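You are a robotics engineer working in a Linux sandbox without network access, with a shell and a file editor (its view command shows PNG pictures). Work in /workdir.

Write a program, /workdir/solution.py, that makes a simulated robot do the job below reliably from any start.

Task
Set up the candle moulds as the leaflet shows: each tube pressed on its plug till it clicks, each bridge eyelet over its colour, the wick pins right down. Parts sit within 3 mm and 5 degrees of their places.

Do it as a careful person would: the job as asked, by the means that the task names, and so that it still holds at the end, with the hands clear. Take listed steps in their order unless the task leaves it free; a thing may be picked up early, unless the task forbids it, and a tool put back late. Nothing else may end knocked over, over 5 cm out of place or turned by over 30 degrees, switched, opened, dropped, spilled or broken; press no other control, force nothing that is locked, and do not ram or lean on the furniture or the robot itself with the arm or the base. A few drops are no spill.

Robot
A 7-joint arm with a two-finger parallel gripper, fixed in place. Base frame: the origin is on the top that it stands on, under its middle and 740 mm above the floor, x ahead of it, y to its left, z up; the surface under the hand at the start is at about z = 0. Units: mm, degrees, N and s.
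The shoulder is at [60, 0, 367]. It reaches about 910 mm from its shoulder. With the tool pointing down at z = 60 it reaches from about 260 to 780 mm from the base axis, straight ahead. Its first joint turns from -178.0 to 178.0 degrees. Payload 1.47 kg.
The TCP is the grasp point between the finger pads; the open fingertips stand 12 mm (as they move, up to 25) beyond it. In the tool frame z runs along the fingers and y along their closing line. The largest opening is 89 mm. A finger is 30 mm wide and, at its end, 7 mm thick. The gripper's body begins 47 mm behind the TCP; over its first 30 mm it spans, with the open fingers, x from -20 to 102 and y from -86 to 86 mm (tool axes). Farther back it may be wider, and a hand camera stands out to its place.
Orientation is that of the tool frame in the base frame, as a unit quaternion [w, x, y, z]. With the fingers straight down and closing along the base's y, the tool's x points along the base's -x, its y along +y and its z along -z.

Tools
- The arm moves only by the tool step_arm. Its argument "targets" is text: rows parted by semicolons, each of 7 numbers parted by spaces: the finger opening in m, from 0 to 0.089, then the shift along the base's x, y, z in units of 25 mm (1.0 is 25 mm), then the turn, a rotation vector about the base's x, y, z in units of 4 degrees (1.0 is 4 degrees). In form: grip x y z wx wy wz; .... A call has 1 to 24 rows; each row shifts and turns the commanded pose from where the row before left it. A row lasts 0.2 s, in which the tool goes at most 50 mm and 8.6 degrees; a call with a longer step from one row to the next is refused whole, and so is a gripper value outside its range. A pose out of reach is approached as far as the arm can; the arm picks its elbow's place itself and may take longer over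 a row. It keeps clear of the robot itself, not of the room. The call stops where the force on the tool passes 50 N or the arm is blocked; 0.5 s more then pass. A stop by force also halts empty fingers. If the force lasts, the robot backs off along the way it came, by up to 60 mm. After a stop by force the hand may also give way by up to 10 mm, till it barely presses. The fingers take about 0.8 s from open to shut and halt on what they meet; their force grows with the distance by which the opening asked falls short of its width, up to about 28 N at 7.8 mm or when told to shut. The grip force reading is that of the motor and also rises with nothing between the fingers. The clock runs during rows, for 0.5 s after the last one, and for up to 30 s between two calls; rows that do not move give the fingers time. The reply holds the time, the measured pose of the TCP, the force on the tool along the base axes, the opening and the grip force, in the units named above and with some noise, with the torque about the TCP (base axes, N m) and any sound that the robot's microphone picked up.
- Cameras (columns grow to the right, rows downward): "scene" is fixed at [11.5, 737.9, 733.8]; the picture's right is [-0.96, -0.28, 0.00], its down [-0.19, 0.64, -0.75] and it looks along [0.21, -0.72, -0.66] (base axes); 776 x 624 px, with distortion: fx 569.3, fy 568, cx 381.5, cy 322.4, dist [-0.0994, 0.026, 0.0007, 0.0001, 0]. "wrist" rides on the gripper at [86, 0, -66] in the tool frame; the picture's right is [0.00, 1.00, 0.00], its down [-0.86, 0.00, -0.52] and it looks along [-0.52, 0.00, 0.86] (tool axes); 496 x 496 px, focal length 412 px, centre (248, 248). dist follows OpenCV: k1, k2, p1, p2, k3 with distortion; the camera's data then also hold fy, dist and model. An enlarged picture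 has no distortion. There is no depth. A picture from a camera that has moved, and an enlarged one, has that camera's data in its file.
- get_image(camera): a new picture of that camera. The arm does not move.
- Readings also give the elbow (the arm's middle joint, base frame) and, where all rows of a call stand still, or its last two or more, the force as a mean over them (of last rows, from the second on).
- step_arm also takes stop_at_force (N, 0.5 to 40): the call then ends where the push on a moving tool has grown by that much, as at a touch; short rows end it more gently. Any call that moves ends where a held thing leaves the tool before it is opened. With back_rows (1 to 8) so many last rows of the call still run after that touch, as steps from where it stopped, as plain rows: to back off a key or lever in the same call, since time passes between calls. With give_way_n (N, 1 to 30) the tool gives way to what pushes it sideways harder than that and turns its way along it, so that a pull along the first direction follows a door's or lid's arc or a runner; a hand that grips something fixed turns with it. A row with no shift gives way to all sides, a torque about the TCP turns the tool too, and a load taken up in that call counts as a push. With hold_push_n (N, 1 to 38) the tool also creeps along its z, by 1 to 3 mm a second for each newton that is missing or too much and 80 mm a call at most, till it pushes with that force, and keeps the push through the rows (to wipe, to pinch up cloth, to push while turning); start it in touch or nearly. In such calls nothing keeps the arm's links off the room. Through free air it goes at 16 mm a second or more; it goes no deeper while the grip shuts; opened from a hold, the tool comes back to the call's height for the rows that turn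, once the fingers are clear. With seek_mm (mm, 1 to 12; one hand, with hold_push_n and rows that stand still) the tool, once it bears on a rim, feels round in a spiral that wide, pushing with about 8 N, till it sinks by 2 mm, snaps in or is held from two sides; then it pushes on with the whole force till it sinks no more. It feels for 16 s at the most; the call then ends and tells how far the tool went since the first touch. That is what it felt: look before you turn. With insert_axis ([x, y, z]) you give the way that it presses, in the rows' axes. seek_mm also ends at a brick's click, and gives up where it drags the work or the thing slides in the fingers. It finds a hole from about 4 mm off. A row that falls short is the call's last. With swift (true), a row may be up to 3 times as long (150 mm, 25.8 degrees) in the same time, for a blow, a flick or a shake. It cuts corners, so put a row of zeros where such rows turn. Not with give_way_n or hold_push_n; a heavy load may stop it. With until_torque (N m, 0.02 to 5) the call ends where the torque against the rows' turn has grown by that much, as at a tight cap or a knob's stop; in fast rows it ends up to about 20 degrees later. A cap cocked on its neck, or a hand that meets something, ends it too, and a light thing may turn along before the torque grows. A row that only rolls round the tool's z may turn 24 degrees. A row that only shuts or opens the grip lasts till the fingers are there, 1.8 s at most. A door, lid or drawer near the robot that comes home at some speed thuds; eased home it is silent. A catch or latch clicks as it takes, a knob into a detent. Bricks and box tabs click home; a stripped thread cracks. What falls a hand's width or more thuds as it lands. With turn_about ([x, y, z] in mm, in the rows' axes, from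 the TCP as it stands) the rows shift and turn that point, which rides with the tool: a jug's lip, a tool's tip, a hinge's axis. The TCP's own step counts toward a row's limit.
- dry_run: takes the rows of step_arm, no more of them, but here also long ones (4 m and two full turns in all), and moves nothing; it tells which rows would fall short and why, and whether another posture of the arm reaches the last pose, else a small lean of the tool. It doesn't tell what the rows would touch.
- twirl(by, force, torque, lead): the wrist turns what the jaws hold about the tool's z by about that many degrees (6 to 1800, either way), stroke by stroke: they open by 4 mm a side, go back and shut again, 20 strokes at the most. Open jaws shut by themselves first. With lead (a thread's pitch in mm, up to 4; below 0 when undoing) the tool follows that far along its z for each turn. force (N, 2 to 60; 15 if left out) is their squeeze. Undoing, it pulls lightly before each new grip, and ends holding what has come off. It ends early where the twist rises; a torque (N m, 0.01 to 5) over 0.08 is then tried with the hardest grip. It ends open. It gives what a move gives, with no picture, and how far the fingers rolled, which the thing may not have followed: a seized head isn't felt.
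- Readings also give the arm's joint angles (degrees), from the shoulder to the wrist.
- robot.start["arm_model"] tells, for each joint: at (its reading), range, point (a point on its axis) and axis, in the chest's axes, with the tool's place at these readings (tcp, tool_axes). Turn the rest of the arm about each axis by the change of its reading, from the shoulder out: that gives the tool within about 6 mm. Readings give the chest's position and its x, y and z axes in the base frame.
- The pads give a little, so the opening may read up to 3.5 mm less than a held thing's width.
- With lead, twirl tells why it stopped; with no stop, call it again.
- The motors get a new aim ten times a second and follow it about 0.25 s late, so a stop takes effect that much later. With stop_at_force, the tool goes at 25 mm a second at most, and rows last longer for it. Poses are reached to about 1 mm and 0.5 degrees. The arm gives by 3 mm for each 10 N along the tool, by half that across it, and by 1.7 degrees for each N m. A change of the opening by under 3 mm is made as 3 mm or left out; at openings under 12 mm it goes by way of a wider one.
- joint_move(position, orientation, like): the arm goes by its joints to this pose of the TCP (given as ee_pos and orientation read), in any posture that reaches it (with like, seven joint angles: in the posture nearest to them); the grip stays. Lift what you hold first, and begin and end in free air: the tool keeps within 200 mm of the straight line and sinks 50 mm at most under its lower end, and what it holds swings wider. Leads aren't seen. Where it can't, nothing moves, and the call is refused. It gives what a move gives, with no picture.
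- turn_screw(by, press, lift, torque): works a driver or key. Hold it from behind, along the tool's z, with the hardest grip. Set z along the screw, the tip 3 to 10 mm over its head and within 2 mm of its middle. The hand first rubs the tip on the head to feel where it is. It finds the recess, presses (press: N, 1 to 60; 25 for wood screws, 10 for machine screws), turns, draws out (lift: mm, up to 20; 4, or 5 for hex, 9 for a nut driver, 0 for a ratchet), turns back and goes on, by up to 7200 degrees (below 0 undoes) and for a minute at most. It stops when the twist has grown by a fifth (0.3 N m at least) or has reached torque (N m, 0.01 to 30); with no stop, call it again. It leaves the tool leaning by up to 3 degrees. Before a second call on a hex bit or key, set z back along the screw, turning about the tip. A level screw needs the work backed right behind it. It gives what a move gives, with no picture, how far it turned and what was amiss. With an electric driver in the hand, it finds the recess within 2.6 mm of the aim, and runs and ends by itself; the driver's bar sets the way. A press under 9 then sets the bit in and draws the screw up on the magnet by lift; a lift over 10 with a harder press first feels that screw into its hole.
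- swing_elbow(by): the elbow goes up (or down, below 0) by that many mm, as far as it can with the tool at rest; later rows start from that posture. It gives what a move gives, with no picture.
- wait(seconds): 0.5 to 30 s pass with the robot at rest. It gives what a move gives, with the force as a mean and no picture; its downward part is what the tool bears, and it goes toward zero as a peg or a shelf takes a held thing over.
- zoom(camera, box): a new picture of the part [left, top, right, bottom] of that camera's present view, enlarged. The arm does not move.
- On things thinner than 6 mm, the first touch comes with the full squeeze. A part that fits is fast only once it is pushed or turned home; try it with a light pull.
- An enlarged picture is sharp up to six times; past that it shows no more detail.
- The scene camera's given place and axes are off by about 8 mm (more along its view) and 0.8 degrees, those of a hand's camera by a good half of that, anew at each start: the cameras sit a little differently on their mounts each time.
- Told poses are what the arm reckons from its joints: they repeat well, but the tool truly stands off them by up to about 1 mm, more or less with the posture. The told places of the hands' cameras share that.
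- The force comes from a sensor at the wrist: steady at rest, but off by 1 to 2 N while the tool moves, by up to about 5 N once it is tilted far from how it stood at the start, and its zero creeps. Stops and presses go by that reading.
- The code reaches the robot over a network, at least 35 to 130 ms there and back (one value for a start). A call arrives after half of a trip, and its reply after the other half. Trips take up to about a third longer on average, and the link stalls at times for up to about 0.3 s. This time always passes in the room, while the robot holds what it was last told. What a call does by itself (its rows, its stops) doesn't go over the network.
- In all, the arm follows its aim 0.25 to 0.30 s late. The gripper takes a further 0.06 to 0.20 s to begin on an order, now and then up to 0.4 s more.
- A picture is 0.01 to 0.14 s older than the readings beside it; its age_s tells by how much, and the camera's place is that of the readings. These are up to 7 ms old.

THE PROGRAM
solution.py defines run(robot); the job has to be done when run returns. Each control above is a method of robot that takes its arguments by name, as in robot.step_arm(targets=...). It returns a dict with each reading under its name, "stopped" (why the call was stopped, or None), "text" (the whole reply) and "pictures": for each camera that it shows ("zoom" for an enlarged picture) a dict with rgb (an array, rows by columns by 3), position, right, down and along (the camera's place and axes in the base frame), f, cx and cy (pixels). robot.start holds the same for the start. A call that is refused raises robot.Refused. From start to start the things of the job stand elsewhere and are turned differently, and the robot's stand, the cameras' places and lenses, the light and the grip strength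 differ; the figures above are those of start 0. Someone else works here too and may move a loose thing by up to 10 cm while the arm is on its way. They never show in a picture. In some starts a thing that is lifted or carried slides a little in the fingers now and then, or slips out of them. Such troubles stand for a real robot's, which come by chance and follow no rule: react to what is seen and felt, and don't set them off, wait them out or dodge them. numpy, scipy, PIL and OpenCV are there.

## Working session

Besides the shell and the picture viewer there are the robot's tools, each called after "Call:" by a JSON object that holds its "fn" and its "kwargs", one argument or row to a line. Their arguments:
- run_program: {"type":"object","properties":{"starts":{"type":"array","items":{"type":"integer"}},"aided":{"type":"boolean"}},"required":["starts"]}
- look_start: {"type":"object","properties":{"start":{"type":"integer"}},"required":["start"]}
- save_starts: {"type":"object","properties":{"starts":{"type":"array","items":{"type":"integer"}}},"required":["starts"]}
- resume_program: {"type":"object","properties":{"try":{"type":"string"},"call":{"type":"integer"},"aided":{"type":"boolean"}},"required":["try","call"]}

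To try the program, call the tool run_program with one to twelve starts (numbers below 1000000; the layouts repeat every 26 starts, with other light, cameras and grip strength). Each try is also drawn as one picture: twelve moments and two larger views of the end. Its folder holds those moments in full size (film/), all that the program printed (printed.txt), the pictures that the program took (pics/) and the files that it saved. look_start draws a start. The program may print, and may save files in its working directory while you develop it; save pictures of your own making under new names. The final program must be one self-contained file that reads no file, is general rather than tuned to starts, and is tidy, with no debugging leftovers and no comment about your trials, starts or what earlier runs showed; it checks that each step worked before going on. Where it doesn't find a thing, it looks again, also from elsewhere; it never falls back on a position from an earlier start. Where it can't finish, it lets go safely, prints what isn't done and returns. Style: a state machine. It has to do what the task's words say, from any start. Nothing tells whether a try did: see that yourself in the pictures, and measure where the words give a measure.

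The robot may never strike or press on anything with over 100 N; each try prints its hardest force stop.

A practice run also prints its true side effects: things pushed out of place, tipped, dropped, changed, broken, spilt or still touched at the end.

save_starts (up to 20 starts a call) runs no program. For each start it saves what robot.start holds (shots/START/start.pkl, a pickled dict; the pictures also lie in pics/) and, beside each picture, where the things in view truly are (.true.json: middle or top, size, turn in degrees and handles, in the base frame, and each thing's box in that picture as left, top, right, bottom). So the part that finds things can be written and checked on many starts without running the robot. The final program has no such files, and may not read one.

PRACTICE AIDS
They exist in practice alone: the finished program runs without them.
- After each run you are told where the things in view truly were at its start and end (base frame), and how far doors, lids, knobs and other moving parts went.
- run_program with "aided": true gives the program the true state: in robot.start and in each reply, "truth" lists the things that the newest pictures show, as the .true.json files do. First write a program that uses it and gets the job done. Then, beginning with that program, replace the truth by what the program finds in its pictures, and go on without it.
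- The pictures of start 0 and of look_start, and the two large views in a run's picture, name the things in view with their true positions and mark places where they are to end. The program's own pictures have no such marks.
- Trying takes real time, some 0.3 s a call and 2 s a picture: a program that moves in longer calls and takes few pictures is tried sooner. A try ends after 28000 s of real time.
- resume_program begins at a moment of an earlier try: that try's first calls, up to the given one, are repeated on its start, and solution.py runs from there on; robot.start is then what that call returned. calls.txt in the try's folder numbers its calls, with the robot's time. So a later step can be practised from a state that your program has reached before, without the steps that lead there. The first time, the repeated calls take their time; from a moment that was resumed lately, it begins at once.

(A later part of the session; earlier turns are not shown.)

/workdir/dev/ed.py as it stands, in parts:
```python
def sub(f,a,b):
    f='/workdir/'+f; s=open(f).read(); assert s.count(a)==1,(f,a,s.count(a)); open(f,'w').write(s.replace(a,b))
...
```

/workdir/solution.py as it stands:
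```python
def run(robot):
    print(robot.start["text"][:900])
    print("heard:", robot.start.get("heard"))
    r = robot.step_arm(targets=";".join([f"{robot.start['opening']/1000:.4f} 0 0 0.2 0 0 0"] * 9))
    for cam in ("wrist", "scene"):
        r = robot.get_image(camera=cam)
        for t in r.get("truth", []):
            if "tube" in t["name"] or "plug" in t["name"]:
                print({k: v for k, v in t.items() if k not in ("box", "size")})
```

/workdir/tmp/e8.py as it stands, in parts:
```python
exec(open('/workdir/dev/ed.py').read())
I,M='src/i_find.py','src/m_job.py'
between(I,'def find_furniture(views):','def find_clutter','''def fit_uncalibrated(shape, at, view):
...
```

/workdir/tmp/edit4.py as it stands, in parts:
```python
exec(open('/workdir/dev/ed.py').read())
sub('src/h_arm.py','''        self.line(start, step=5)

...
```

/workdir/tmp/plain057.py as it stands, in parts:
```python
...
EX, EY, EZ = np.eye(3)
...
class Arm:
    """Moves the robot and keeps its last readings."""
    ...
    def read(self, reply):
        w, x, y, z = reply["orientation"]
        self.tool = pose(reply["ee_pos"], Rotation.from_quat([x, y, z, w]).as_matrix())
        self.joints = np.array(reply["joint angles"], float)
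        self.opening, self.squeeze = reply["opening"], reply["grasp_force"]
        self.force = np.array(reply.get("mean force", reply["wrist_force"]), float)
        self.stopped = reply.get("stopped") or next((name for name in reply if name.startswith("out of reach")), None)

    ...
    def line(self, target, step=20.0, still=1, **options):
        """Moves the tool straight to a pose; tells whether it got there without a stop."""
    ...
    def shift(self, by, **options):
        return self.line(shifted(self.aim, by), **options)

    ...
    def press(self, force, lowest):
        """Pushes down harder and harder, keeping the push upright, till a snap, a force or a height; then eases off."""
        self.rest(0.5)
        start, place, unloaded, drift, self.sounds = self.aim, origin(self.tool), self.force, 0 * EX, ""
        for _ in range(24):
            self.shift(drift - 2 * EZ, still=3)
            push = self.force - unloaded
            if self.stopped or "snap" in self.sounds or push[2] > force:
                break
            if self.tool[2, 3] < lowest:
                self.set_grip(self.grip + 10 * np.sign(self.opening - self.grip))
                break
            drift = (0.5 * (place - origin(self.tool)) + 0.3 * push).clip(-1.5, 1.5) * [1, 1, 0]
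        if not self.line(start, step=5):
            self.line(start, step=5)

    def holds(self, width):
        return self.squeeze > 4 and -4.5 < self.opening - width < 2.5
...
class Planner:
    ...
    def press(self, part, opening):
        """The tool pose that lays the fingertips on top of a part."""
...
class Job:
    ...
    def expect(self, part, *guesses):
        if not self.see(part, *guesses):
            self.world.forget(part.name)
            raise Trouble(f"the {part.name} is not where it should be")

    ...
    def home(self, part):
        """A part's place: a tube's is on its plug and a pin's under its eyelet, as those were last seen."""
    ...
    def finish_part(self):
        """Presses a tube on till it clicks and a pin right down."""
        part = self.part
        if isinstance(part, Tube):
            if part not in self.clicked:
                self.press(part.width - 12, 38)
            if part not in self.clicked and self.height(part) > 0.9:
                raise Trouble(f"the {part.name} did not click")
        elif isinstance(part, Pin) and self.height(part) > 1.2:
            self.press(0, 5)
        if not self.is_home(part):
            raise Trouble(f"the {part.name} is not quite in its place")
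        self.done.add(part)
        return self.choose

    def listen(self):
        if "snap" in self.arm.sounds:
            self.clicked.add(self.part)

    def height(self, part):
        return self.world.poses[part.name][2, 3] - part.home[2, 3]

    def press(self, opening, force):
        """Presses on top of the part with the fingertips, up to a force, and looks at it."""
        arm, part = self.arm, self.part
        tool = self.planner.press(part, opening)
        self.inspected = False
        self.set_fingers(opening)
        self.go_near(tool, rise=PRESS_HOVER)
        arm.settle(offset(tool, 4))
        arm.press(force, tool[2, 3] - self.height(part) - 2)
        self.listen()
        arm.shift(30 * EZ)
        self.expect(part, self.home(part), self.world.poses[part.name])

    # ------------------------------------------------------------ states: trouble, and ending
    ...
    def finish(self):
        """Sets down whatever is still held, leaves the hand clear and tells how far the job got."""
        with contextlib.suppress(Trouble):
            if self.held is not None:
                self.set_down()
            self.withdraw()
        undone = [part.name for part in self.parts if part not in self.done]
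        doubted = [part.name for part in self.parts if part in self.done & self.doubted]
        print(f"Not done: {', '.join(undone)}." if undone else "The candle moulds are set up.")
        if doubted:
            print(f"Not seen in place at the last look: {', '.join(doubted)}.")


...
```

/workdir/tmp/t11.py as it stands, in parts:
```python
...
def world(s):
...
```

Call:
{"fn": "resume_program", "kwargs": {
  "try": "058_start1043",
  "call": 389,
  "aided": true
}}

```text
start 1043: the program ran to its end; ended at 597 s after 3 calls; force stops 0; side effects: none; picture: runs/060_start1043/film.png
truly, at the start (base frame, mm): candle mould stand middle [463.0, 18.0, 62.0], turned -135.0 degrees; red mould plug middle [591.0, 226.0, 19.0], turned -178.0 degrees; wick pin middle [252.0, -110.0, 63.0], turned -139.0 degrees; yellow mould plug middle [605.0, 121.0, 19.0], turned 62.0 degrees; wick pin middle [207.0, -149.0, 63.0], turned -139.0 degrees; teal mould plug middle [677.0, 89.0, 18.0], turned -32.0 degrees; wick pin middle [161.0, -188.0, 63.0], turned -139.0 degrees; pin bridge middle [162.0, -96.0, 21.0], turned -139.0 degrees; slim mould tube middle [571.0, 294.0, 24.0], turned -58.0 degrees; middle mould tube middle [661.0, 251.0, 43.0], turned -135.0 degrees; stout mould tube middle [714.0, 198.0, 43.0], turned -135.0 degrees; leaflet middle [633.0, -152.0, 133.0], turned -135.0 degrees; pin board middle [185.0, -122.0, 27.0], turned -139.0 degrees
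truly, at the end (base frame, mm): candle mould stand middle [463.0, 18.0, 62.0], turned -135.0 degrees; red mould plug middle [513.0, 67.0, 31.0], turned -178.0 degrees; wick pin middle [252.0, -110.0, 63.0], turned -139.0 degrees; yellow mould plug middle [468.0, 22.0, 31.0], turned 82.0 degrees; wick pin middle [207.0, -149.0, 63.0], turned -139.0 degrees; teal mould plug middle [417.0, -29.0, 31.0], turned -167.0 degrees; wick pin middle [161.0, -188.0, 63.0], turned -139.0 degrees; pin bridge middle [162.0, -96.0, 21.0], turned -139.0 degrees; slim mould tube middle [573.0, 291.0, 24.0], turned -58.0 degrees; middle mould tube middle [468.0, 22.0, 69.0], turned -133.0 degrees; stout mould tube middle [417.0, -29.0, 70.0], turned -55.0 degrees; leaflet middle [633.0, -152.0, 133.0], turned -135.0 degrees; pin board middle [185.0, -122.0, 27.0], turned -139.0 degrees; tube board middle [633.0, 216.0, 4.0], turned -135.0 degrees
time_s: 594.0
ee_pos: [418.6, -29.3, 128.3]
orientation: [0.001, 0.924, -0.383, 0.001]
wrist_force: [-0.7, -0.3, 9.0]
mean force: [-2.36, -0.31, 12.25]
moment: [-0.04, 0.16, 0.03]
opening: 42.5
grasp_force: 0.1
joint angles: [1.6, 4.0, -6.1, 151.9, 0.5, 24.1, 40.2]
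elbow: [131.9, -4.0, 655.9]
joints allow a turn about the tool's z of: [140.0, -210.0]
chest position: [-0.0, 0.0, 367.2]
chest axes: [[1.0, 0.0, 0.0001], [0.0, 1.0, 0.0], [-0.0001, 0.0, 1.0]]
heard: None
{'name': 'red mould plug', 'centre': [513.0, 67.0, 31.0], 'yaw': -178.0, 'tilt': 0, 'foot_top_z': [20.0, 42.0]}
{'name': 'yellow mould plug', 'centre': [468.0, 22.0, 31.0], 'yaw': 82.0, 'tilt': 0, 'foot_top_z': [20.0, 42.0]}
{'name': 'teal mould plug', 'centre': [417.0, -29.0, 31.0], 'yaw': -167.0, 'tilt': 0, 'foot_top_z': [20.0, 42.0]}
{'name': 'slim mould tube', 'centre': [573.0, 291.0, 24.0], 'yaw': -58.0, 'tilt': 90, 'foot_top_z': [5.0, 43.0]}
{'name': 'middle mould tube', 'centre': [468.0, 22.0, 69.0], 'yaw': -133.0, 'tilt': 0, 'foot_top_z': [34.0, 104.0]}
{'name': 'stout mould tube', 'centre': [417.0, -29.0, 70.0], 'yaw': -55.0, 'tilt': 0, 'foot_top_z': [35.0, 105.0]}
{'name': 'tube board', 'centre': [633.0, 216.0, 4.0], 'yaw': -135.0, 'tilt': 0, 'foot_top_z': [0.0, 8.0]}
{'name': 'red mould plug', 'centre': [513.0, 67.0, 31.0], 'yaw': -178.0, 'tilt': 0, 'foot_top_z': [20.0, 42.0]}
{'name': 'yellow mould plug', 'centre': [468.0, 22.0, 31.0], 'yaw': 82.0, 'tilt': 0, 'foot_top_z': [20.0, 42.0]}
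{'name': 'teal mould plug', 'centre': [417.0, -29.0, 31.0], 'yaw': -167.0, 'tilt': 0, 'foot_top_z': [20.0, 42.0]}
{'name': 'slim mould tube', 'centre': [573.0, 291.0, 24.0], 'yaw': -58.0, 'tilt': 90, 'foot_top_z': [5.0, 43.0]}
{'name': 'middle mould tube', 'centre': [468.0, 22.0, 69.0], 'yaw': -133.0, 'tilt': 0, 'foot_top_z': [34.0, 104.0]}
{'name': 'stout mould tube', 'centre': [417.0, -29.0, 70.0], 'yaw': -55.0, 'tilt': 0, 'foot_top_z': [35.0, 105.0]}
{'name': 'tube board', 'centre': [633.0, 216.0, 4.0], 'yaw': -135.0, 'tilt': 0, 'foot_top_z': [0.0, 8.0]}
```

```bash
cd /workdir && grep -n -A8 "def finger_reach" src/*.py | cut -c1-160; grep -n "TUBE_RADIUS =\|TUBE_LENGTH\b.*=\|FLANGE_TOP.*=" src/e_shapes.py | head -5; python - <<'E'
s=open('tmp/plain057.py').read()
s+='''

def run(robot):
    arm = Arm(robot)
    print(robot.start["text"][:420])
    arm.grip = 36.0
    call = arm.call
    def traced(name, **kw):
        r = call(name, **kw)
        print(name, r["time_s"], r["ee_pos"], r.get("mean force"), r["wrist_force"], r["opening"], r["grasp_force"], r.get("heard"), r.get("stopped"))
        return r
    arm.call = traced
    arm.press(38, arm.tool[2, 3] - 4 - 6)
    arm.shift(30 * EZ)
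'''
open('solution.py','w').write(s)
E
```

```text
src/c_body.py:13:def finger_reach(opening):
src/c_body.py-14-    """How far the fingertips stand beyond the TCP: the linkage swings them forward as it shuts."""
src/c_body.py-15-    return 12.3 + np.sqrt(55 ** 2 - (opening / 2 - 9) ** 2) - 42.04
src/c_body.py-16-
src/c_body.py-17-
src/c_body.py-18-def finger_balls(opening):
src/c_body.py-19-    face, tip = opening / 2, finger_reach(opening)
src/c_body.py-20-    swing = np.array([face - 9, tip + 29.74]) / 55
src/c_body.py-21-    elbow = np.array([35, -90.7]) + 45 * swing + 22 * np.array([swing[1], -swing[0]])
3:TUBE_RADIUS = dict(zip(COLOURS, (16.0, 20.0, 24.0)))
6:FLANGE_TOP, PLUG_HEIGHT, TUBE_LENGTH, BAND = 14.0, 22.0, 70.0, (52.0, 62.0)
16:                 barrels=[(0, flange, 0, FLANGE_TOP), (0, spigot, FLANGE_TOP, 20)], spacing=2.0)
```

Call:
{"fn": "resume_program", "kwargs": {
  "try": "058_start1043",
  "call": 383
}}

```text
start 1043: the program ran to its end; ended at 601 s after 11 calls; force stops 0; side effects: none; picture: runs/061_start1043/film.png
truly, at the start (base frame, mm): candle mould stand middle [463.0, 18.0, 62.0], turned -135.0 degrees; red mould plug middle [591.0, 226.0, 19.0], turned -178.0 degrees; wick pin middle [252.0, -110.0, 63.0], turned -139.0 degrees; yellow mould plug middle [605.0, 121.0, 19.0], turned 62.0 degrees; wick pin middle [207.0, -149.0, 63.0], turned -139.0 degrees; teal mould plug middle [677.0, 89.0, 18.0], turned -32.0 degrees; wick pin middle [161.0, -188.0, 63.0], turned -139.0 degrees; pin bridge middle [162.0, -96.0, 21.0], turned -139.0 degrees; slim mould tube middle [571.0, 294.0, 24.0], turned -58.0 degrees; middle mould tube middle [661.0, 251.0, 43.0], turned -135.0 degrees; stout mould tube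 middle [714.0, 198.0, 43.0], turned -135.0 degrees; leaflet middle [633.0, -152.0, 133.0], turned -135.0 degrees; pin board middle [185.0, -122.0, 27.0], turned -139.0 degrees
truly, at the end (base frame, mm): candle mould stand middle [463.0, 18.0, 62.0], turned -135.0 degrees; red mould plug middle [513.0, 67.0, 31.0], turned -178.0 degrees; wick pin middle [252.0, -110.0, 63.0], turned -139.0 degrees; yellow mould plug middle [468.0, 22.0, 31.0], turned 82.0 degrees; wick pin middle [207.0, -149.0, 63.0], turned -139.0 degrees; teal mould plug middle [417.0, -29.0, 31.0], turned -168.0 degrees; wick pin middle [161.0, -188.0, 63.0], turned -139.0 degrees; pin bridge middle [162.0, -96.0, 21.0], turned -139.0 degrees; slim mould tube middle [573.0, 291.0, 24.0], turned -58.0 degrees; middle mould tube middle [468.0, 22.0, 69.0], turned -133.0 degrees; stout mould tube middle [417.0, -29.0, 69.0], turned -55.0 degrees; leaflet middle [633.0, -152.0, 133.0], turned -135.0 degrees; pin board middle [185.0, -122.0, 27.0], turned -139.0 degrees; tube board middle [633.0, 216.0, 4.0], turned -135.0 degrees
time_s: 584.7
ee_pos: [418.0, -29.2, 134.0]
orientation: [-0.002, 0.924, -0.383, 0.001]
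wrist_force: [0.6, 0.1, -0.1]
mean force: [0.56, 0.08, -0.11]
moment: [0.03, 0.07, 0.0]
opening: 35.9
grasp_force: 0.2
joint angles: [1.4, 2.7, -6.0, 152.0, 1.2, 25.2, 39.3]
elbow: [125.9, -4.0, 656.9]
joints allow a turn about the tool's z of: [130.0, -210.0]
chest position: [-0.0, 0.0, 367.2]
chest axes: [[1.0, 0.0, 0.0], [0.0, 
wait 585.8 [417.9, -29.2, 134.0] [0.57, 0.09, -0.13] [0.6, 0.2, -0.1] 35.9 0.1 None None
step_arm 587.3 [418.0, -29.3, 132.1] [0.56, 0.14, -0.24] [0.6, 0.2, -0.1] 35.9 0.0 None None
step_arm 588.8 [418.0, -29.2, 130.1] [0.66, 0.1, -0.29] [0.5, 0.1, -0.3] 35.9 0.0 None None
step_arm 590.3 [418.5, -29.3, 129.7] [-0.31, 0.06, 3.45] [-0.3, 0.1, 3.4] 36.3 0.2 None None
step_arm 591.8 [418.7, -29.1, 129.4] [-1.37, 0.35, 8.63] [-1.4, 0.5, 8.7] 36.3 0.6 None None
step_arm 594.0 [418.4, -29.3, 128.5] [-2.42, -0.43, 12.29] [-0.9, -0.1, 10.2] 42.5 1.0 None None
step_arm 596.2 [417.8, -30.3, 129.4] [-3.13, -1.11, 16.91] [-2.5, -1.0, 15.9] 33.1 0.1 None None
step_arm 597.7 [417.2, -30.0, 128.5] [-3.19, -1.27, 19.88] [-3.3, -1.3, 20.1] 32.8 3.1 snap None
step_arm 598.8 [418.1, -29.5, 134.4] None [0.5, 0.1, -0.1] 35.9 0.1 None stopped in row 4: the held thing left the tool; the commanded pose is now the measured one
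step_arm 599.9 [417.7, -29.5, 134.2] None [0.8, 0.1, -0.2] 35.9 0.0 None None
step_arm 601.2 [417.9, -29.3, 164.0] None [0.6, 0.0, -0.2] 35.9 0.0 None None
```

```bash
cd /workdir && python - <<'E'
exec(open('dev/ed.py').read())
sub('src/h_arm.py','''        """Pushes down harder and harder, keeping the push upright, till a snap, a force or a height; then eases off."""
''','''        """Pushes down harder and harder, keeping the push upright, till a snap, a force or a height; then eases off.

        Tells whether the force was reached.
        """
''')
sub('src/h_arm.py','''        if not self.line(start, step=5):
            self.line(start, step=5)
''','''        if not self.line(start, step=5):
            self.line(start, step=5)
        return push[2] > force
''')
sub('src/m_job.py','''        """Presses a tube on till it clicks and a pin right down."""
        part = self.part
        if isinstance(part, Tube):
            if part not in self.clicked:
                self.press(part.width - 12, 38)
            if part not in self.clicked and self.height(part) > 0.9:
''','''        """Presses a tube on till it clicks and a pin right down.

        A tube that stays silent is left only where it has borne the whole force twice and is seen right down.
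        """
        part = self.part
        if isinstance(part, Tube):
            borne = [self.press(part.width - 12, force) for force in (38, 40) if part not in self.clicked]
            if part not in self.clicked and not (all(borne) and self.height(part) < 0.9):
''')
sub('src/m_job.py','''        """Presses on top of the part with the fingertips, up to a force, and looks at it."""''','''        """Presses on top of the part with the fingertips and looks at it; tells whether it bore the whole force."""''')
sub('src/m_job.py','''        arm.press(force, tool[2, 3] - self.height(part) - 2)
        self.listen()
        arm.shift(30 * EZ)
        self.expect(part, self.home(part), self.world.poses[part.name])
''','''        borne = arm.press(force, tool[2, 3] - self.height(part) - 2)
        self.listen()
        arm.shift(30 * EZ)
        self.expect(part, self.home(part), self.world.poses[part.name])
        return borne
''')
sub('src/m_job.py','''        print(f"Not done: {', '.join(undone)}." if undone else "The candle moulds are set up.")
''','''        silent = [tube.name for tube in self.tubes.values() if tube in self.done - self.clicked]
        print(f"Not done: {', '.join(undone)}." if undone else "The candle moulds are set up.")
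        if silent:
            print(f"Pressed right down, but no click was heard: {', '.join(silent)}.")
''')
E
python dev/lint.py; python dev/build.py && cp solution.py tmp/plain062.py && diff tmp/plain057.py solution.py | cut -c1-140
```

```text
2416 lines
931c931,934
<         """Pushes down harder and harder, keeping the push upright, till a snap, a force or a height; then eases off."""
---
>         """Pushes down harder and harder, keeping the push upright, till a snap, a force or a height; then eases off.
> 
>         Tells whether the force was reached.
>         """
944a948
>         return push[2] > force
2317c2321,2324
<         """Presses a tube on till it clicks and a pin right down."""
---
>         """Presses a tube on till it clicks and a pin right down.
> 
>         A tube that stays silent is left only where it has borne the whole force twice and is seen right down.
>         """
2320,2322c2327,2328
<             if part not in self.clicked:
<                 self.press(part.width - 12, 38)
<             if part not in self.clicked and self.height(part) > 0.9:
---
>             borne = [self.press(part.width - 12, force) for force in (38, 40) if part not in self.clicked]
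>             if part not in self.clicked and not (all(borne) and self.height(part) < 0.9):
2339c2345
<         """Presses on top of the part with the fingertips, up to a force, and looks at it."""
---
>         """Presses on top of the part with the fingertips and looks at it; tells whether it bore the whole force."""
2346c2352
<         arm.press(force, tool[2, 3] - self.height(part) - 2)
---
>         borne = arm.press(force, tool[2, 3] - self.height(part) - 2)
2349a2356
>         return borne
2399a2407
>         silent = [tube.name for tube in self.tubes.values() if tube in self.done - self.clicked]
2400a2409,2410
>         if silent:
>             print(f"Pressed right down, but no click was heard: {', '.join(silent)}.")
```

Call:
{"fn": "run_program", "kwargs": {
  "starts": [1043,1049,1050,1051,1052]
}}

```text
start 1043: the program ran to its end; ended at 1042 s after 683 calls; force stops 0; side effects: none; picture: runs/062_start1043/film.png
truly, at the start (base frame, mm): candle mould stand middle [463.0, 18.0, 62.0], turned -135.0 degrees; red mould plug middle [591.0, 226.0, 19.0], turned -178.0 degrees; wick pin middle [252.0, -110.0, 63.0], turned -139.0 degrees; yellow mould plug middle [605.0, 121.0, 19.0], turned 62.0 degrees; wick pin middle [207.0, -149.0, 63.0], turned -139.0 degrees; teal mould plug middle [677.0, 89.0, 18.0], turned -32.0 degrees; wick pin middle [161.0, -188.0, 63.0], turned -139.0 degrees; pin bridge middle [162.0, -96.0, 21.0], turned -139.0 degrees; slim mould tube middle [571.0, 294.0, 24.0], turned -58.0 degrees; middle mould tube middle [661.0, 251.0, 43.0], turned -135.0 degrees; stout mould tube middle [714.0, 198.0, 43.0], turned -135.0 degrees; leaflet middle [633.0, -152.0, 133.0], turned -135.0 degrees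; pin board middle [185.0, -122.0, 27.0], turned -139.0 degrees
truly, at the end (base frame, mm): candle mould stand middle [463.0, 18.0, 62.0], turned -135.0 degrees; red mould plug middle [513.0, 67.0, 31.0], turned 32.0 degrees; wick pin middle [514.0, 68.0, 80.0], turned -134.0 degrees; yellow mould plug middle [468.0, 22.0, 31.0], turned 77.0 degrees; wick pin middle [468.0, 23.0, 80.0], turned -74.0 degrees; teal mould plug middle [417.0, -29.0, 31.0], turned -44.0 degrees; wick pin middle [417.0, -28.0, 80.0], turned -151.0 degrees; pin bridge middle [464.0, 18.0, 113.0], turned -135.0 degrees; slim mould tube middle [513.0, 67.0, 69.0], turned 109.0 degrees; middle mould tube middle [468.0, 22.0, 69.0], turned -135.0 degrees; stout mould tube middle [417.0, -29.0, 69.0], turned -60.0 degrees; pin board middle [185.0, -122.0, 27.0], turned -139.0 degrees; leaflet middle [633.0, -152.0, 133.0], turned -135.0 degrees; tube board middle [633.0, 216.0, 4.0], turned -135.0 degrees
Setback: the red plug was not seen well in the fingers
Setback: the yellow tube has slid in the fingers
The candle moulds are set up.

start 1049: the program ran to its end; ended at 1245 s after 919 calls; force stops 0; side effects: none; picture: runs/062_start1049/film.png
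truly, at the start (base frame, mm): candle mould stand middle [288.0, -107.0, 62.0], turned -138.0 degrees; red mould plug middle [329.0, 143.0, 19.0], turned -79.0 degrees; wick pin middle [87.0, -230.0, 63.0], turned -135.0 degrees; yellow mould plug middle [422.0, 73.0, 19.0], turned -120.0 degrees; wick pin middle [45.0, -272.0, 63.0], turned -135.0 degrees; teal mould plug middle [480.0, 35.0, 19.0], turned -134.0 degrees; wick pin middle [3.0, -315.0, 63.0], turned -135.0 degrees; pin bridge middle [-4.0, -223.0, 21.0], turned -135.0 degrees; slim mould tube middle [402.0, 198.0, 24.0], turned -114.0 degrees; middle mould tube middle [458.0, 136.0, 28.0], turned 175.0 degrees; stout mould tube middle [556.0, 70.0, 32.0], turned -148.0 degrees; pin board middle [21.0, -247.0, 27.0], turned -135.0 degrees; leaflet middle [416.0, -286.0, 133.0], turned -133.0 degrees; teal t-shirt middle [19.0, -533.0, 30.0], its own corners (two of the hem, then the upper outer ends) [[-31.0, -506.0, 1.0], [22.0, -470.0, 1.0], [74.0, -452.0, 1.0], [38.0, -577.0, 1.0]], the middle of its top edge [47.0, -488.0, 33.0], 21% lying open
truly, at the end (base frame, mm): candle mould stand middle [288.0, -107.0, 62.0], turned -138.0 degrees; red mould plug middle [341.0, -60.0, 31.0], turned -125.0 degrees; wick pin middle [87.0, -230.0, 63.0], turned -135.0 degrees; yellow mould plug middle [293.0, -103.0, 31.0], turned -64.0 degrees; wick pin middle [45.0, -272.0, 63.0], turned -135.0 degrees; teal mould plug middle [238.0, -151.0, 31.0], turned -136.0 degrees; wick pin middle [3.0, -315.0, 63.0], turned -135.0 degrees; pin bridge middle [387.0, -111.0, 9.0], turned -142.0 degrees; slim mould tube middle [341.0, -60.0, 69.0], turned 54.0 degrees; middle mould tube middle [293.0, -103.0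, 69.0], turned 23.0 degrees; stout mould tube middle [238.0, -151.0, 69.0], turned 8.0 degrees; tube board middle [460.0, 116.0, 4.0], turned -134.0 degrees; leaflet middle [416.0, -286.0, 133.0], turned -133.0 degrees; purple towel middle [624.0, 325.0, 28.0], its own corners [[621.0, 408.0, 55.0], [520.0, 354.0, 33.0], [620.0, 240.0, 38.0], [726.0, 298.0, 8.0]], 18% lying open; green linen box middle [622.0, 325.0, 35.0], turned -135.0 degrees
Setback: the arm stopped on its way: stopped in row 5: the held thing left the tool; the commanded pose is now the measured one
Setback: the arm stopped on its way: stopped in row 10: the held thing left the tool; the commanded pose is now the measured one
Setback: the bridge was not seen well in the fingers
Setback: the bridge was not seen well in the fingers
Setback: the bridge was not seen well in the fingers
Setback: the arm stopped on its way: stopped in row 3: the held thing left the tool; the commanded pose is now the measured one
Setback: the bridge cannot be taken where it lies
Setback: the bridge cannot be taken where it lies
Setback: the bridge cannot be taken where it lies
Setback: the bridge cannot be taken where it lies
Setback: the bridge cannot be taken where it lies
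Not done: bridge, wick pin (red), wick pin (yellow), wick pin (teal).

start 1050: the program ran to its end; ended at 1059 s after 758 calls; force stops 0; side effects: none; picture: runs/062_start1050/film.png
truly, at the start (base frame, mm): candle mould stand middle [302.0, 188.0, 62.0], turned 6.0 degrees; red mould plug middle [209.0, 386.0, 19.0], turned 84.0 degrees; wick pin middle [274.0, -101.0, 63.0], turned -90.0 degrees; yellow mould plug middle [290.0, 316.0, 19.0], turned 113.0 degrees; wick pin middle [275.0, -161.0, 63.0], turned -90.0 degrees; teal mould plug middle [365.0, 355.0, 19.0], turned -90.0 degrees; wick pin middle [275.0, -221.0, 63.0], turned -90.0 degrees; pin bridge middle [205.0, -160.0, 21.0], turned -90.0 degrees; slim mould tube middle [215.0, 445.0, 43.0], turned -90.0 degrees; middle mould tube middle [273.0, 431.0, 28.0], turned -7.0 degrees; stout mould tube middle [365.0, 445.0, 43.0], turned -90.0 degrees; teal t-shirt middle [440.0, -363.0, 30.0], its own corners (two of the hem, then the upper outer ends) [[386.0, -379.0, 1.0], [399.0, -317.0, 1.0], [422.0, -267.0, 1.0], [485.0, -380.0, 1.0]], the middle of its top edge [428.0, -312.0, 33.0], 21% lying open; pin board middle [240.0, -160.0, 27.0], turned -90.0 degrees; leaflet middle [560.0, 132.0, 133.0], turned -90.0 degrees
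truly, at the end (base frame, mm): candle mould stand middle [302.0, 188.0, 62.0], turned 6.0 degrees; red mould plug middle [232.0, 181.0, 31.0], turned 25.0 degrees; wick pin middle [232.0, 180.0, 80.0], turned -84.0 degrees; yellow mould plug middle [296.0, 187.0, 31.0], turned -147.0 degrees; wick pin middle [296.0, 188.0, 80.0], turned -84.0 degrees; teal mould plug middle [368.0, 195.0, 31.0], turned -175.0 degrees; wick pin middle [368.0, 195.0, 80.0], turned -39.0 degrees; pin bridge middle [302.0, 188.0, 113.0], turned 6.0 degrees; slim mould tube middle [232.0, 181.0, 69.0], turned -85.0 degrees; middle mould tube middle [296.0, 187.0, 69.0], turned 108.0 degrees; stout mould tube middle [368.0, 195.0, 69.0], turned -159.0 degrees; tube board middle [295.0, 400.0, 4.0], turned -90.0 degrees; leaflet middle [560.0, 132.0, 133.0], turned -90.0 degrees; purple towel middle [261.0, 671.0, 28.0], its own corners [[200.0, 727.0, 55.0], [168.0, 618.0, 33.0], [318.0, 608.0, 38.0], [352.0, 724.0, 8.0]], 18% lying open; green linen box middle [260.0, 670.0, 35.0], turned -90.0 degrees
Setback: the hand was stopped on its way to the teal plug
Setback: the red tube has slid in the fingers
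Setback: the yellow tube did not go in
The candle moulds are set up.

start 1051: the program ran to its end; ended at 1022 s after 712 calls; force stops 0; side effects: none; picture: runs/062_start1051/film.png
truly, at the start (base frame, mm): candle mould stand middle [359.0, 11.0, 62.0], turned -61.0 degrees; red mould plug middle [421.0, 169.0, 19.0], turned -125.0 degrees; wick pin middle [123.0, -195.0, 63.0], turned -135.0 degrees; yellow mould plug middle [476.0, 155.0, 19.0], turned -131.0 degrees; wick pin middle [80.0, -237.0, 63.0], turned -135.0 degrees; teal mould plug middle [586.0, 73.0, 19.0], turned 13.0 degrees; wick pin middle [38.0, -279.0, 63.0], turned -135.0 degrees; pin bridge middle [32.0, -187.0, 21.0], turned -135.0 degrees; slim mould tube middle [456.0, 255.0, 24.0], turned -108.0 degrees; middle mould tube middle [534.0, 199.0, 43.0], turned -125.0 degrees; stout mould tube middle [626.0, 160.0, 32.0], turned -167.0 degrees; leaflet middle [491.0, -223.0, 133.0], turned -135.0 degrees; tube board middle [512.0, 159.0, 4.0], turned -125.0 degrees
truly, at the end (base frame, mm): candle mould stand middle [359.0, 11.0, 62.0], turned -61.0 degrees; red mould plug middle [325.0, 73.0, 31.0], turned -37.0 degrees; wick pin middle [325.0, 73.0, 80.0], turned -137.0 degrees; yellow mould plug middle [357.0, 16.0, 31.0], turned -177.0 degrees; wick pin middle [357.0, 16.0, 80.0], turned -136.0 degrees; teal mould plug middle [391.0, -47.0, 31.0], turned -34.0 degrees; wick pin middle [390.0, -48.0, 80.0], turned -137.0 degrees; pin bridge middle [359.0, 11.0, 113.0], turned -62.0 degrees; slim mould tube middle [325.0, 73.0, 69.0], turned 130.0 degrees; middle mould tube middle [357.0, 16.0, 69.0], turned -97.0 degrees; stout mould tube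 middle [391.0, -47.0, 69.0], turned 17.0 degrees; tube board middle [512.0, 159.0, 4.0], turned -125.0 degrees; purple towel middle [659.0, 360.0, 28.0], its own corners [[656.0, 443.0, 55.0], [556.0, 389.0, 33.0], [655.0, 275.0, 38.0], [762.0, 333.0, 8.0]], 18% lying open; green linen box middle [658.0, 360.0, 35.0], turned -135.0 degrees; leaflet middle [491.0, -223.0, 133.0], turned -135.0 degrees
The candle moulds are set up.

start 1052: the program ran to its end; ended at 1081 s after 737 calls; force stops 0; side effects: none; picture: runs/062_start1052/film.png
truly, at the start (base frame, mm): candle mould stand middle [315.0, -68.0, 62.0], turned -138.0 degrees; red mould plug middle [403.0, 170.0, 19.0], turned -135.0 degrees; wick pin middle [123.0, -195.0, 63.0], turned -135.0 degrees; yellow mould plug middle [419.0, 97.0, 19.0], turned 28.0 degrees; wick pin middle [80.0, -237.0, 63.0], turned -135.0 degrees; teal mould plug middle [509.0, 64.0, 19.0], turned -135.0 degrees; wick pin middle [38.0, -279.0, 63.0], turned -135.0 degrees; slim mould tube middle [447.0, 256.0, 24.0], turned -126.0 degrees; middle mould tube middle [527.0, 186.0, 28.0], turned -85.0 degrees; stout mould tube middle [607.0, 72.0, 29.0], turned -52.0 degrees; tube board middle [491.0, 145.0, 4.0], turned -135.0 degrees; leaflet middle [481.0, -224.0, 133.0], turned -135.0 degrees; purple towel middle [659.0, 360.0, 28.0], its own corners [[656.0, 443.0, 55.0], [556.0, 389.0, 33.0], [655.0, 275.0, 38.0], [762.0, 333.0, 8.0]], 18% lying open; green linen box middle [658.0, 360.0, 35.0], turned -135.0 degrees
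truly, at the end (base frame, mm): candle mould stand middle [315.0, -68.0, 62.0], turned -138.0 degrees; red mould plug middle [367.0, -22.0, 31.0], turned -138.0 degrees; wick pin middle [367.0, -21.0, 80.0], turned -140.0 degrees; yellow mould plug middle [319.0, -64.0, 31.0], turned -36.0 degrees; wick pin middle [319.0, -64.0, 80.0], turned -139.0 degrees; teal mould plug middle [265.0, -113.0, 31.0], turned 57.0 degrees; wick pin middle [265.0, -113.0, 80.0], turned -63.0 degrees; pin bridge middle [314.0, -68.0, 113.0], turned -138.0 degrees; slim mould tube middle [367.0, -22.0, 69.0], turned 54.0 degrees; middle mould tube middle [319.0, -64.0, 69.0], turned 113.0 degrees; stout mould tube middle [265.0, -113.0, 69.0], turned -160.0 degrees; tube board middle [491.0, 145.0, 4.0], turned -135.0 degrees; leaflet middle [481.0, -224.0, 133.0], turned -135.0 degrees; pin board middle [56.0, -212.0, 27.0], turned -135.0 degrees
Setback: the yellow tube has slid in the fingers
The candle moulds are set up.
```

View /workdir/runs/062_start1049/film.png

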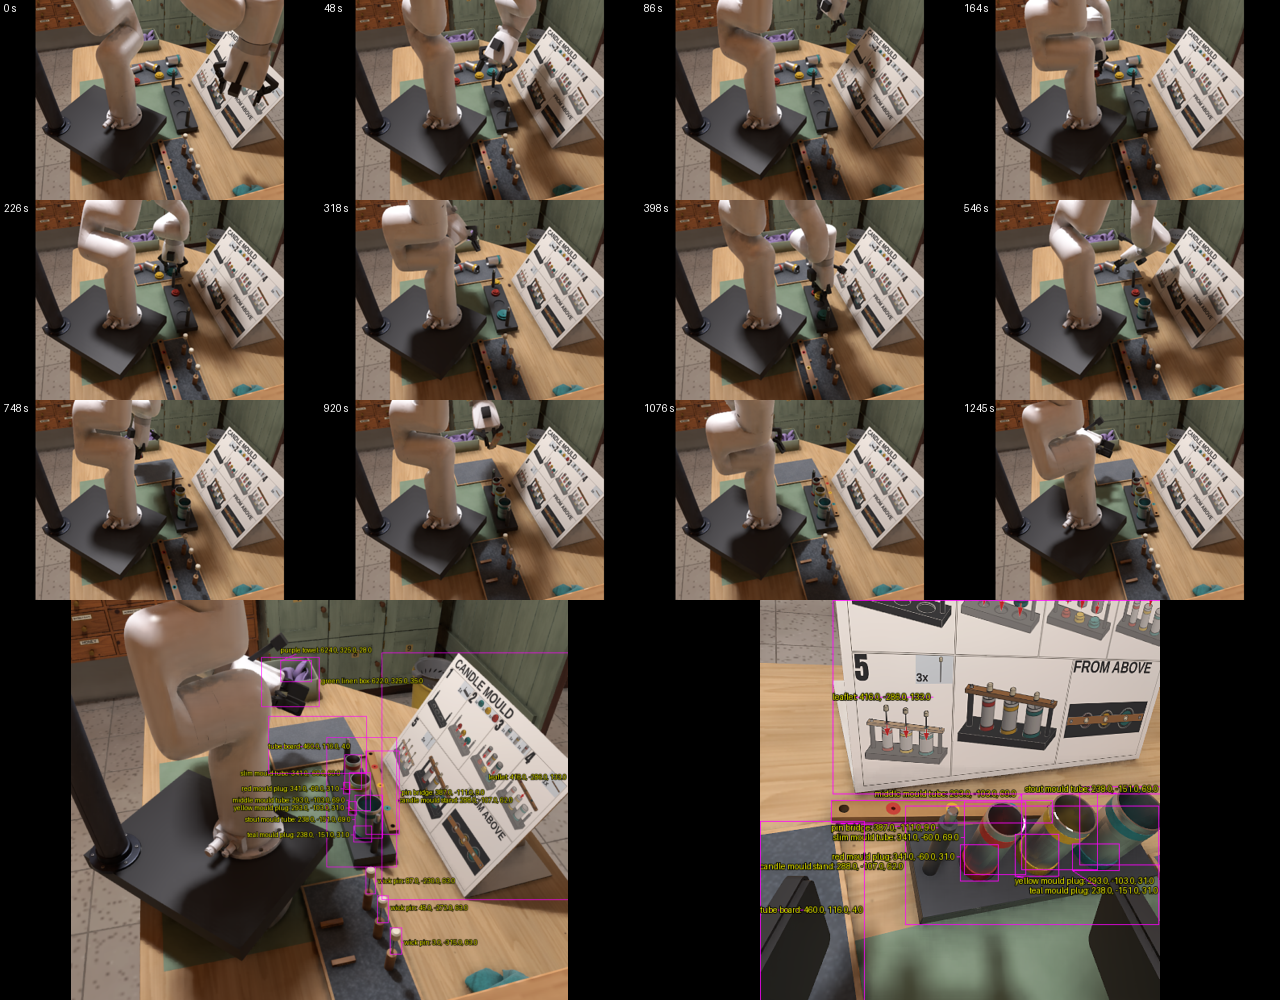

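```bash
cd /workdir && cat > dev/seq.py <<'E'
import itertools,sys,glob,os
d=glob.glob('/workdir/runs/'+sys.argv[1])[0]; a=int(sys.argv[2]); b=int(sys.argv[3])
L=[l.split() for l in open(d+'/calls.txt')]
P=sorted(int(os.path.basename(f).split('_')[0]) for f in glob.glob(d+'/pics/*.png') if '/000' not in f)
pc=dict(zip([l[0] for l in L if l[3] in('zoom','get_image')],P))
out=[]
for k,g in itertools.groupby(L[a:b],key=lambda l:{'zoom':'z','get_image':'z','step_arm':'s','wait':'w','joint_move':'J'}.get(l[3],l[3])):
    g=list(g); out.append(f"{k}{len(g)}"+(f"@{g[0][0]}(p{pc.get(g[0][0])},{float(g[0][1]):.0f}s)" if k=='z' else ''))
print(' '.join(out))
E
python dev/seq.py 062_start1049 380 920; cat tmp/mont.py | head -20
```

```text
s1 J2 s1 w1 s5 z2@391(p431,546s) s17 J1 s7 w1 s4 z2@423(p464,593s) s11 z1@436(p478,609s) s1 J2 s1 w1 s2 w1 s7 z1@452(p494,630s) J2 s1 w1 s2 z1@459(p502,639s) s11 w1 s4 J1 w1 z5@478(p521,671s) J2 w1 z5@486(p530,678s) J2 w1 z5@494(p538,689s) s2 J1 w1 z5@503(p547,698s) J2 w1 z5@511(p555,704s) J2 w1 z5@519(p564,711s) J1 w1 s5 z1@531(p576,727s) s23 w1 s4 z2@560(p606,771s) s11 z1@573(p620,788s) s2 J3 s1 w1 s5 w1 s9 z1@596(p643,821s) J3 s1 w1 s5 z1@607(p655,836s) s12 J1 s2 J1 s2 J1 s1 J1 w1 s4 z1@634(p683,881s) s2 w1 z5@638(p687,887s) s1 J1 s1 J1 s1 J2 s1 w1 z5@652(p701,901s) s2 J1 s2 J1 s3 J1 s2 J1 s1 J1 s1 J1 s1 J1 s1 J1 s1 J1 s1 J2 s5 w1 z5@689(p739,943s) s4 J1 s2 J1 s1 J1 s2 J1 s1 J1 s2 J1 s2 J1 s1 J1 s2 J1 s1 J1 s2 J1 s2 w1 s4 z1@732(p783,998s) w1 s5 z1@739(p790,1005s) w1 s5 z1@746(p797,1013s) w1 s3 w1 s4 J1 w1 z5@758(p810,1033s) J2 w1 z5@766(p818,1039s) J3 s1 w1 z5@776(p828,1049s) s2 J2 w1 z5@786(p838,1060s) J2 w1 z5@794(p846,1067s) J2 w1 z5@802(p855,1076s) w1 s3 J1 w1 z5@813(p866,1098s) J2 w1 z5@821(p874,1104s) J2 s1 w1 z5@830(p883,1113s) w1 s3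 J1 w1 z5@841(p895,1137s) J1 w1 z5@848(p902,1141s) J2 w1 z5@856(p910,1149s) w1 s3 J1 w1 z5@867(p921,1172s) J2 s1 w1 z5@876(p930,1180s) J2 s1 w1 z5@885(p939,1190s) w1 s3 J1 w1 z5@896(p951,1215s) J2 s1 w1 z5@905(p960,1222s) J3 w1 z5@914(p969,1230s) s1
import sys,cv2,numpy as np
out,cols,w=sys.argv[1],int(sys.argv[2]),int(sys.argv[3])
ims=[]
for f in sys.argv[4:]:
    im=cv2.imread(f); im=cv2.resize(im,(w,int(im.shape[0]*w/im.shape[1])),interpolation=cv2.INTER_AREA if w<im.shape[1] else cv2.INTER_CUBIC)
    cv2.putText(im,f.split('/')[-1][:-4],(3,14),0,0.45,(0,255,255),1); ims.append(im)
h=max(i.shape[0] for i in ims)
ims=[np.pad(i,((0,h-i.shape[0]),(0,0),(0,0))) for i in ims]
while len(ims)%cols: ims.append(np.zeros_like(ims[0]))
cv2.imwrite(out,np.vstack([np.hstack(ims[i:i+cols]) for i in range(0,len(ims),cols)]))
```

```bash
cd /workdir && P=runs/062_start1049/pics; python tmp/mont.py tmp/m.png 3 420 $P/655_*.png $P/683_*.png $P/687_*.png $P/701_*.png $P/739_*.png $P/783_*.png $P/790_*.png $P/797_*.png $P/810_*.png
```

```text
(no output)
```

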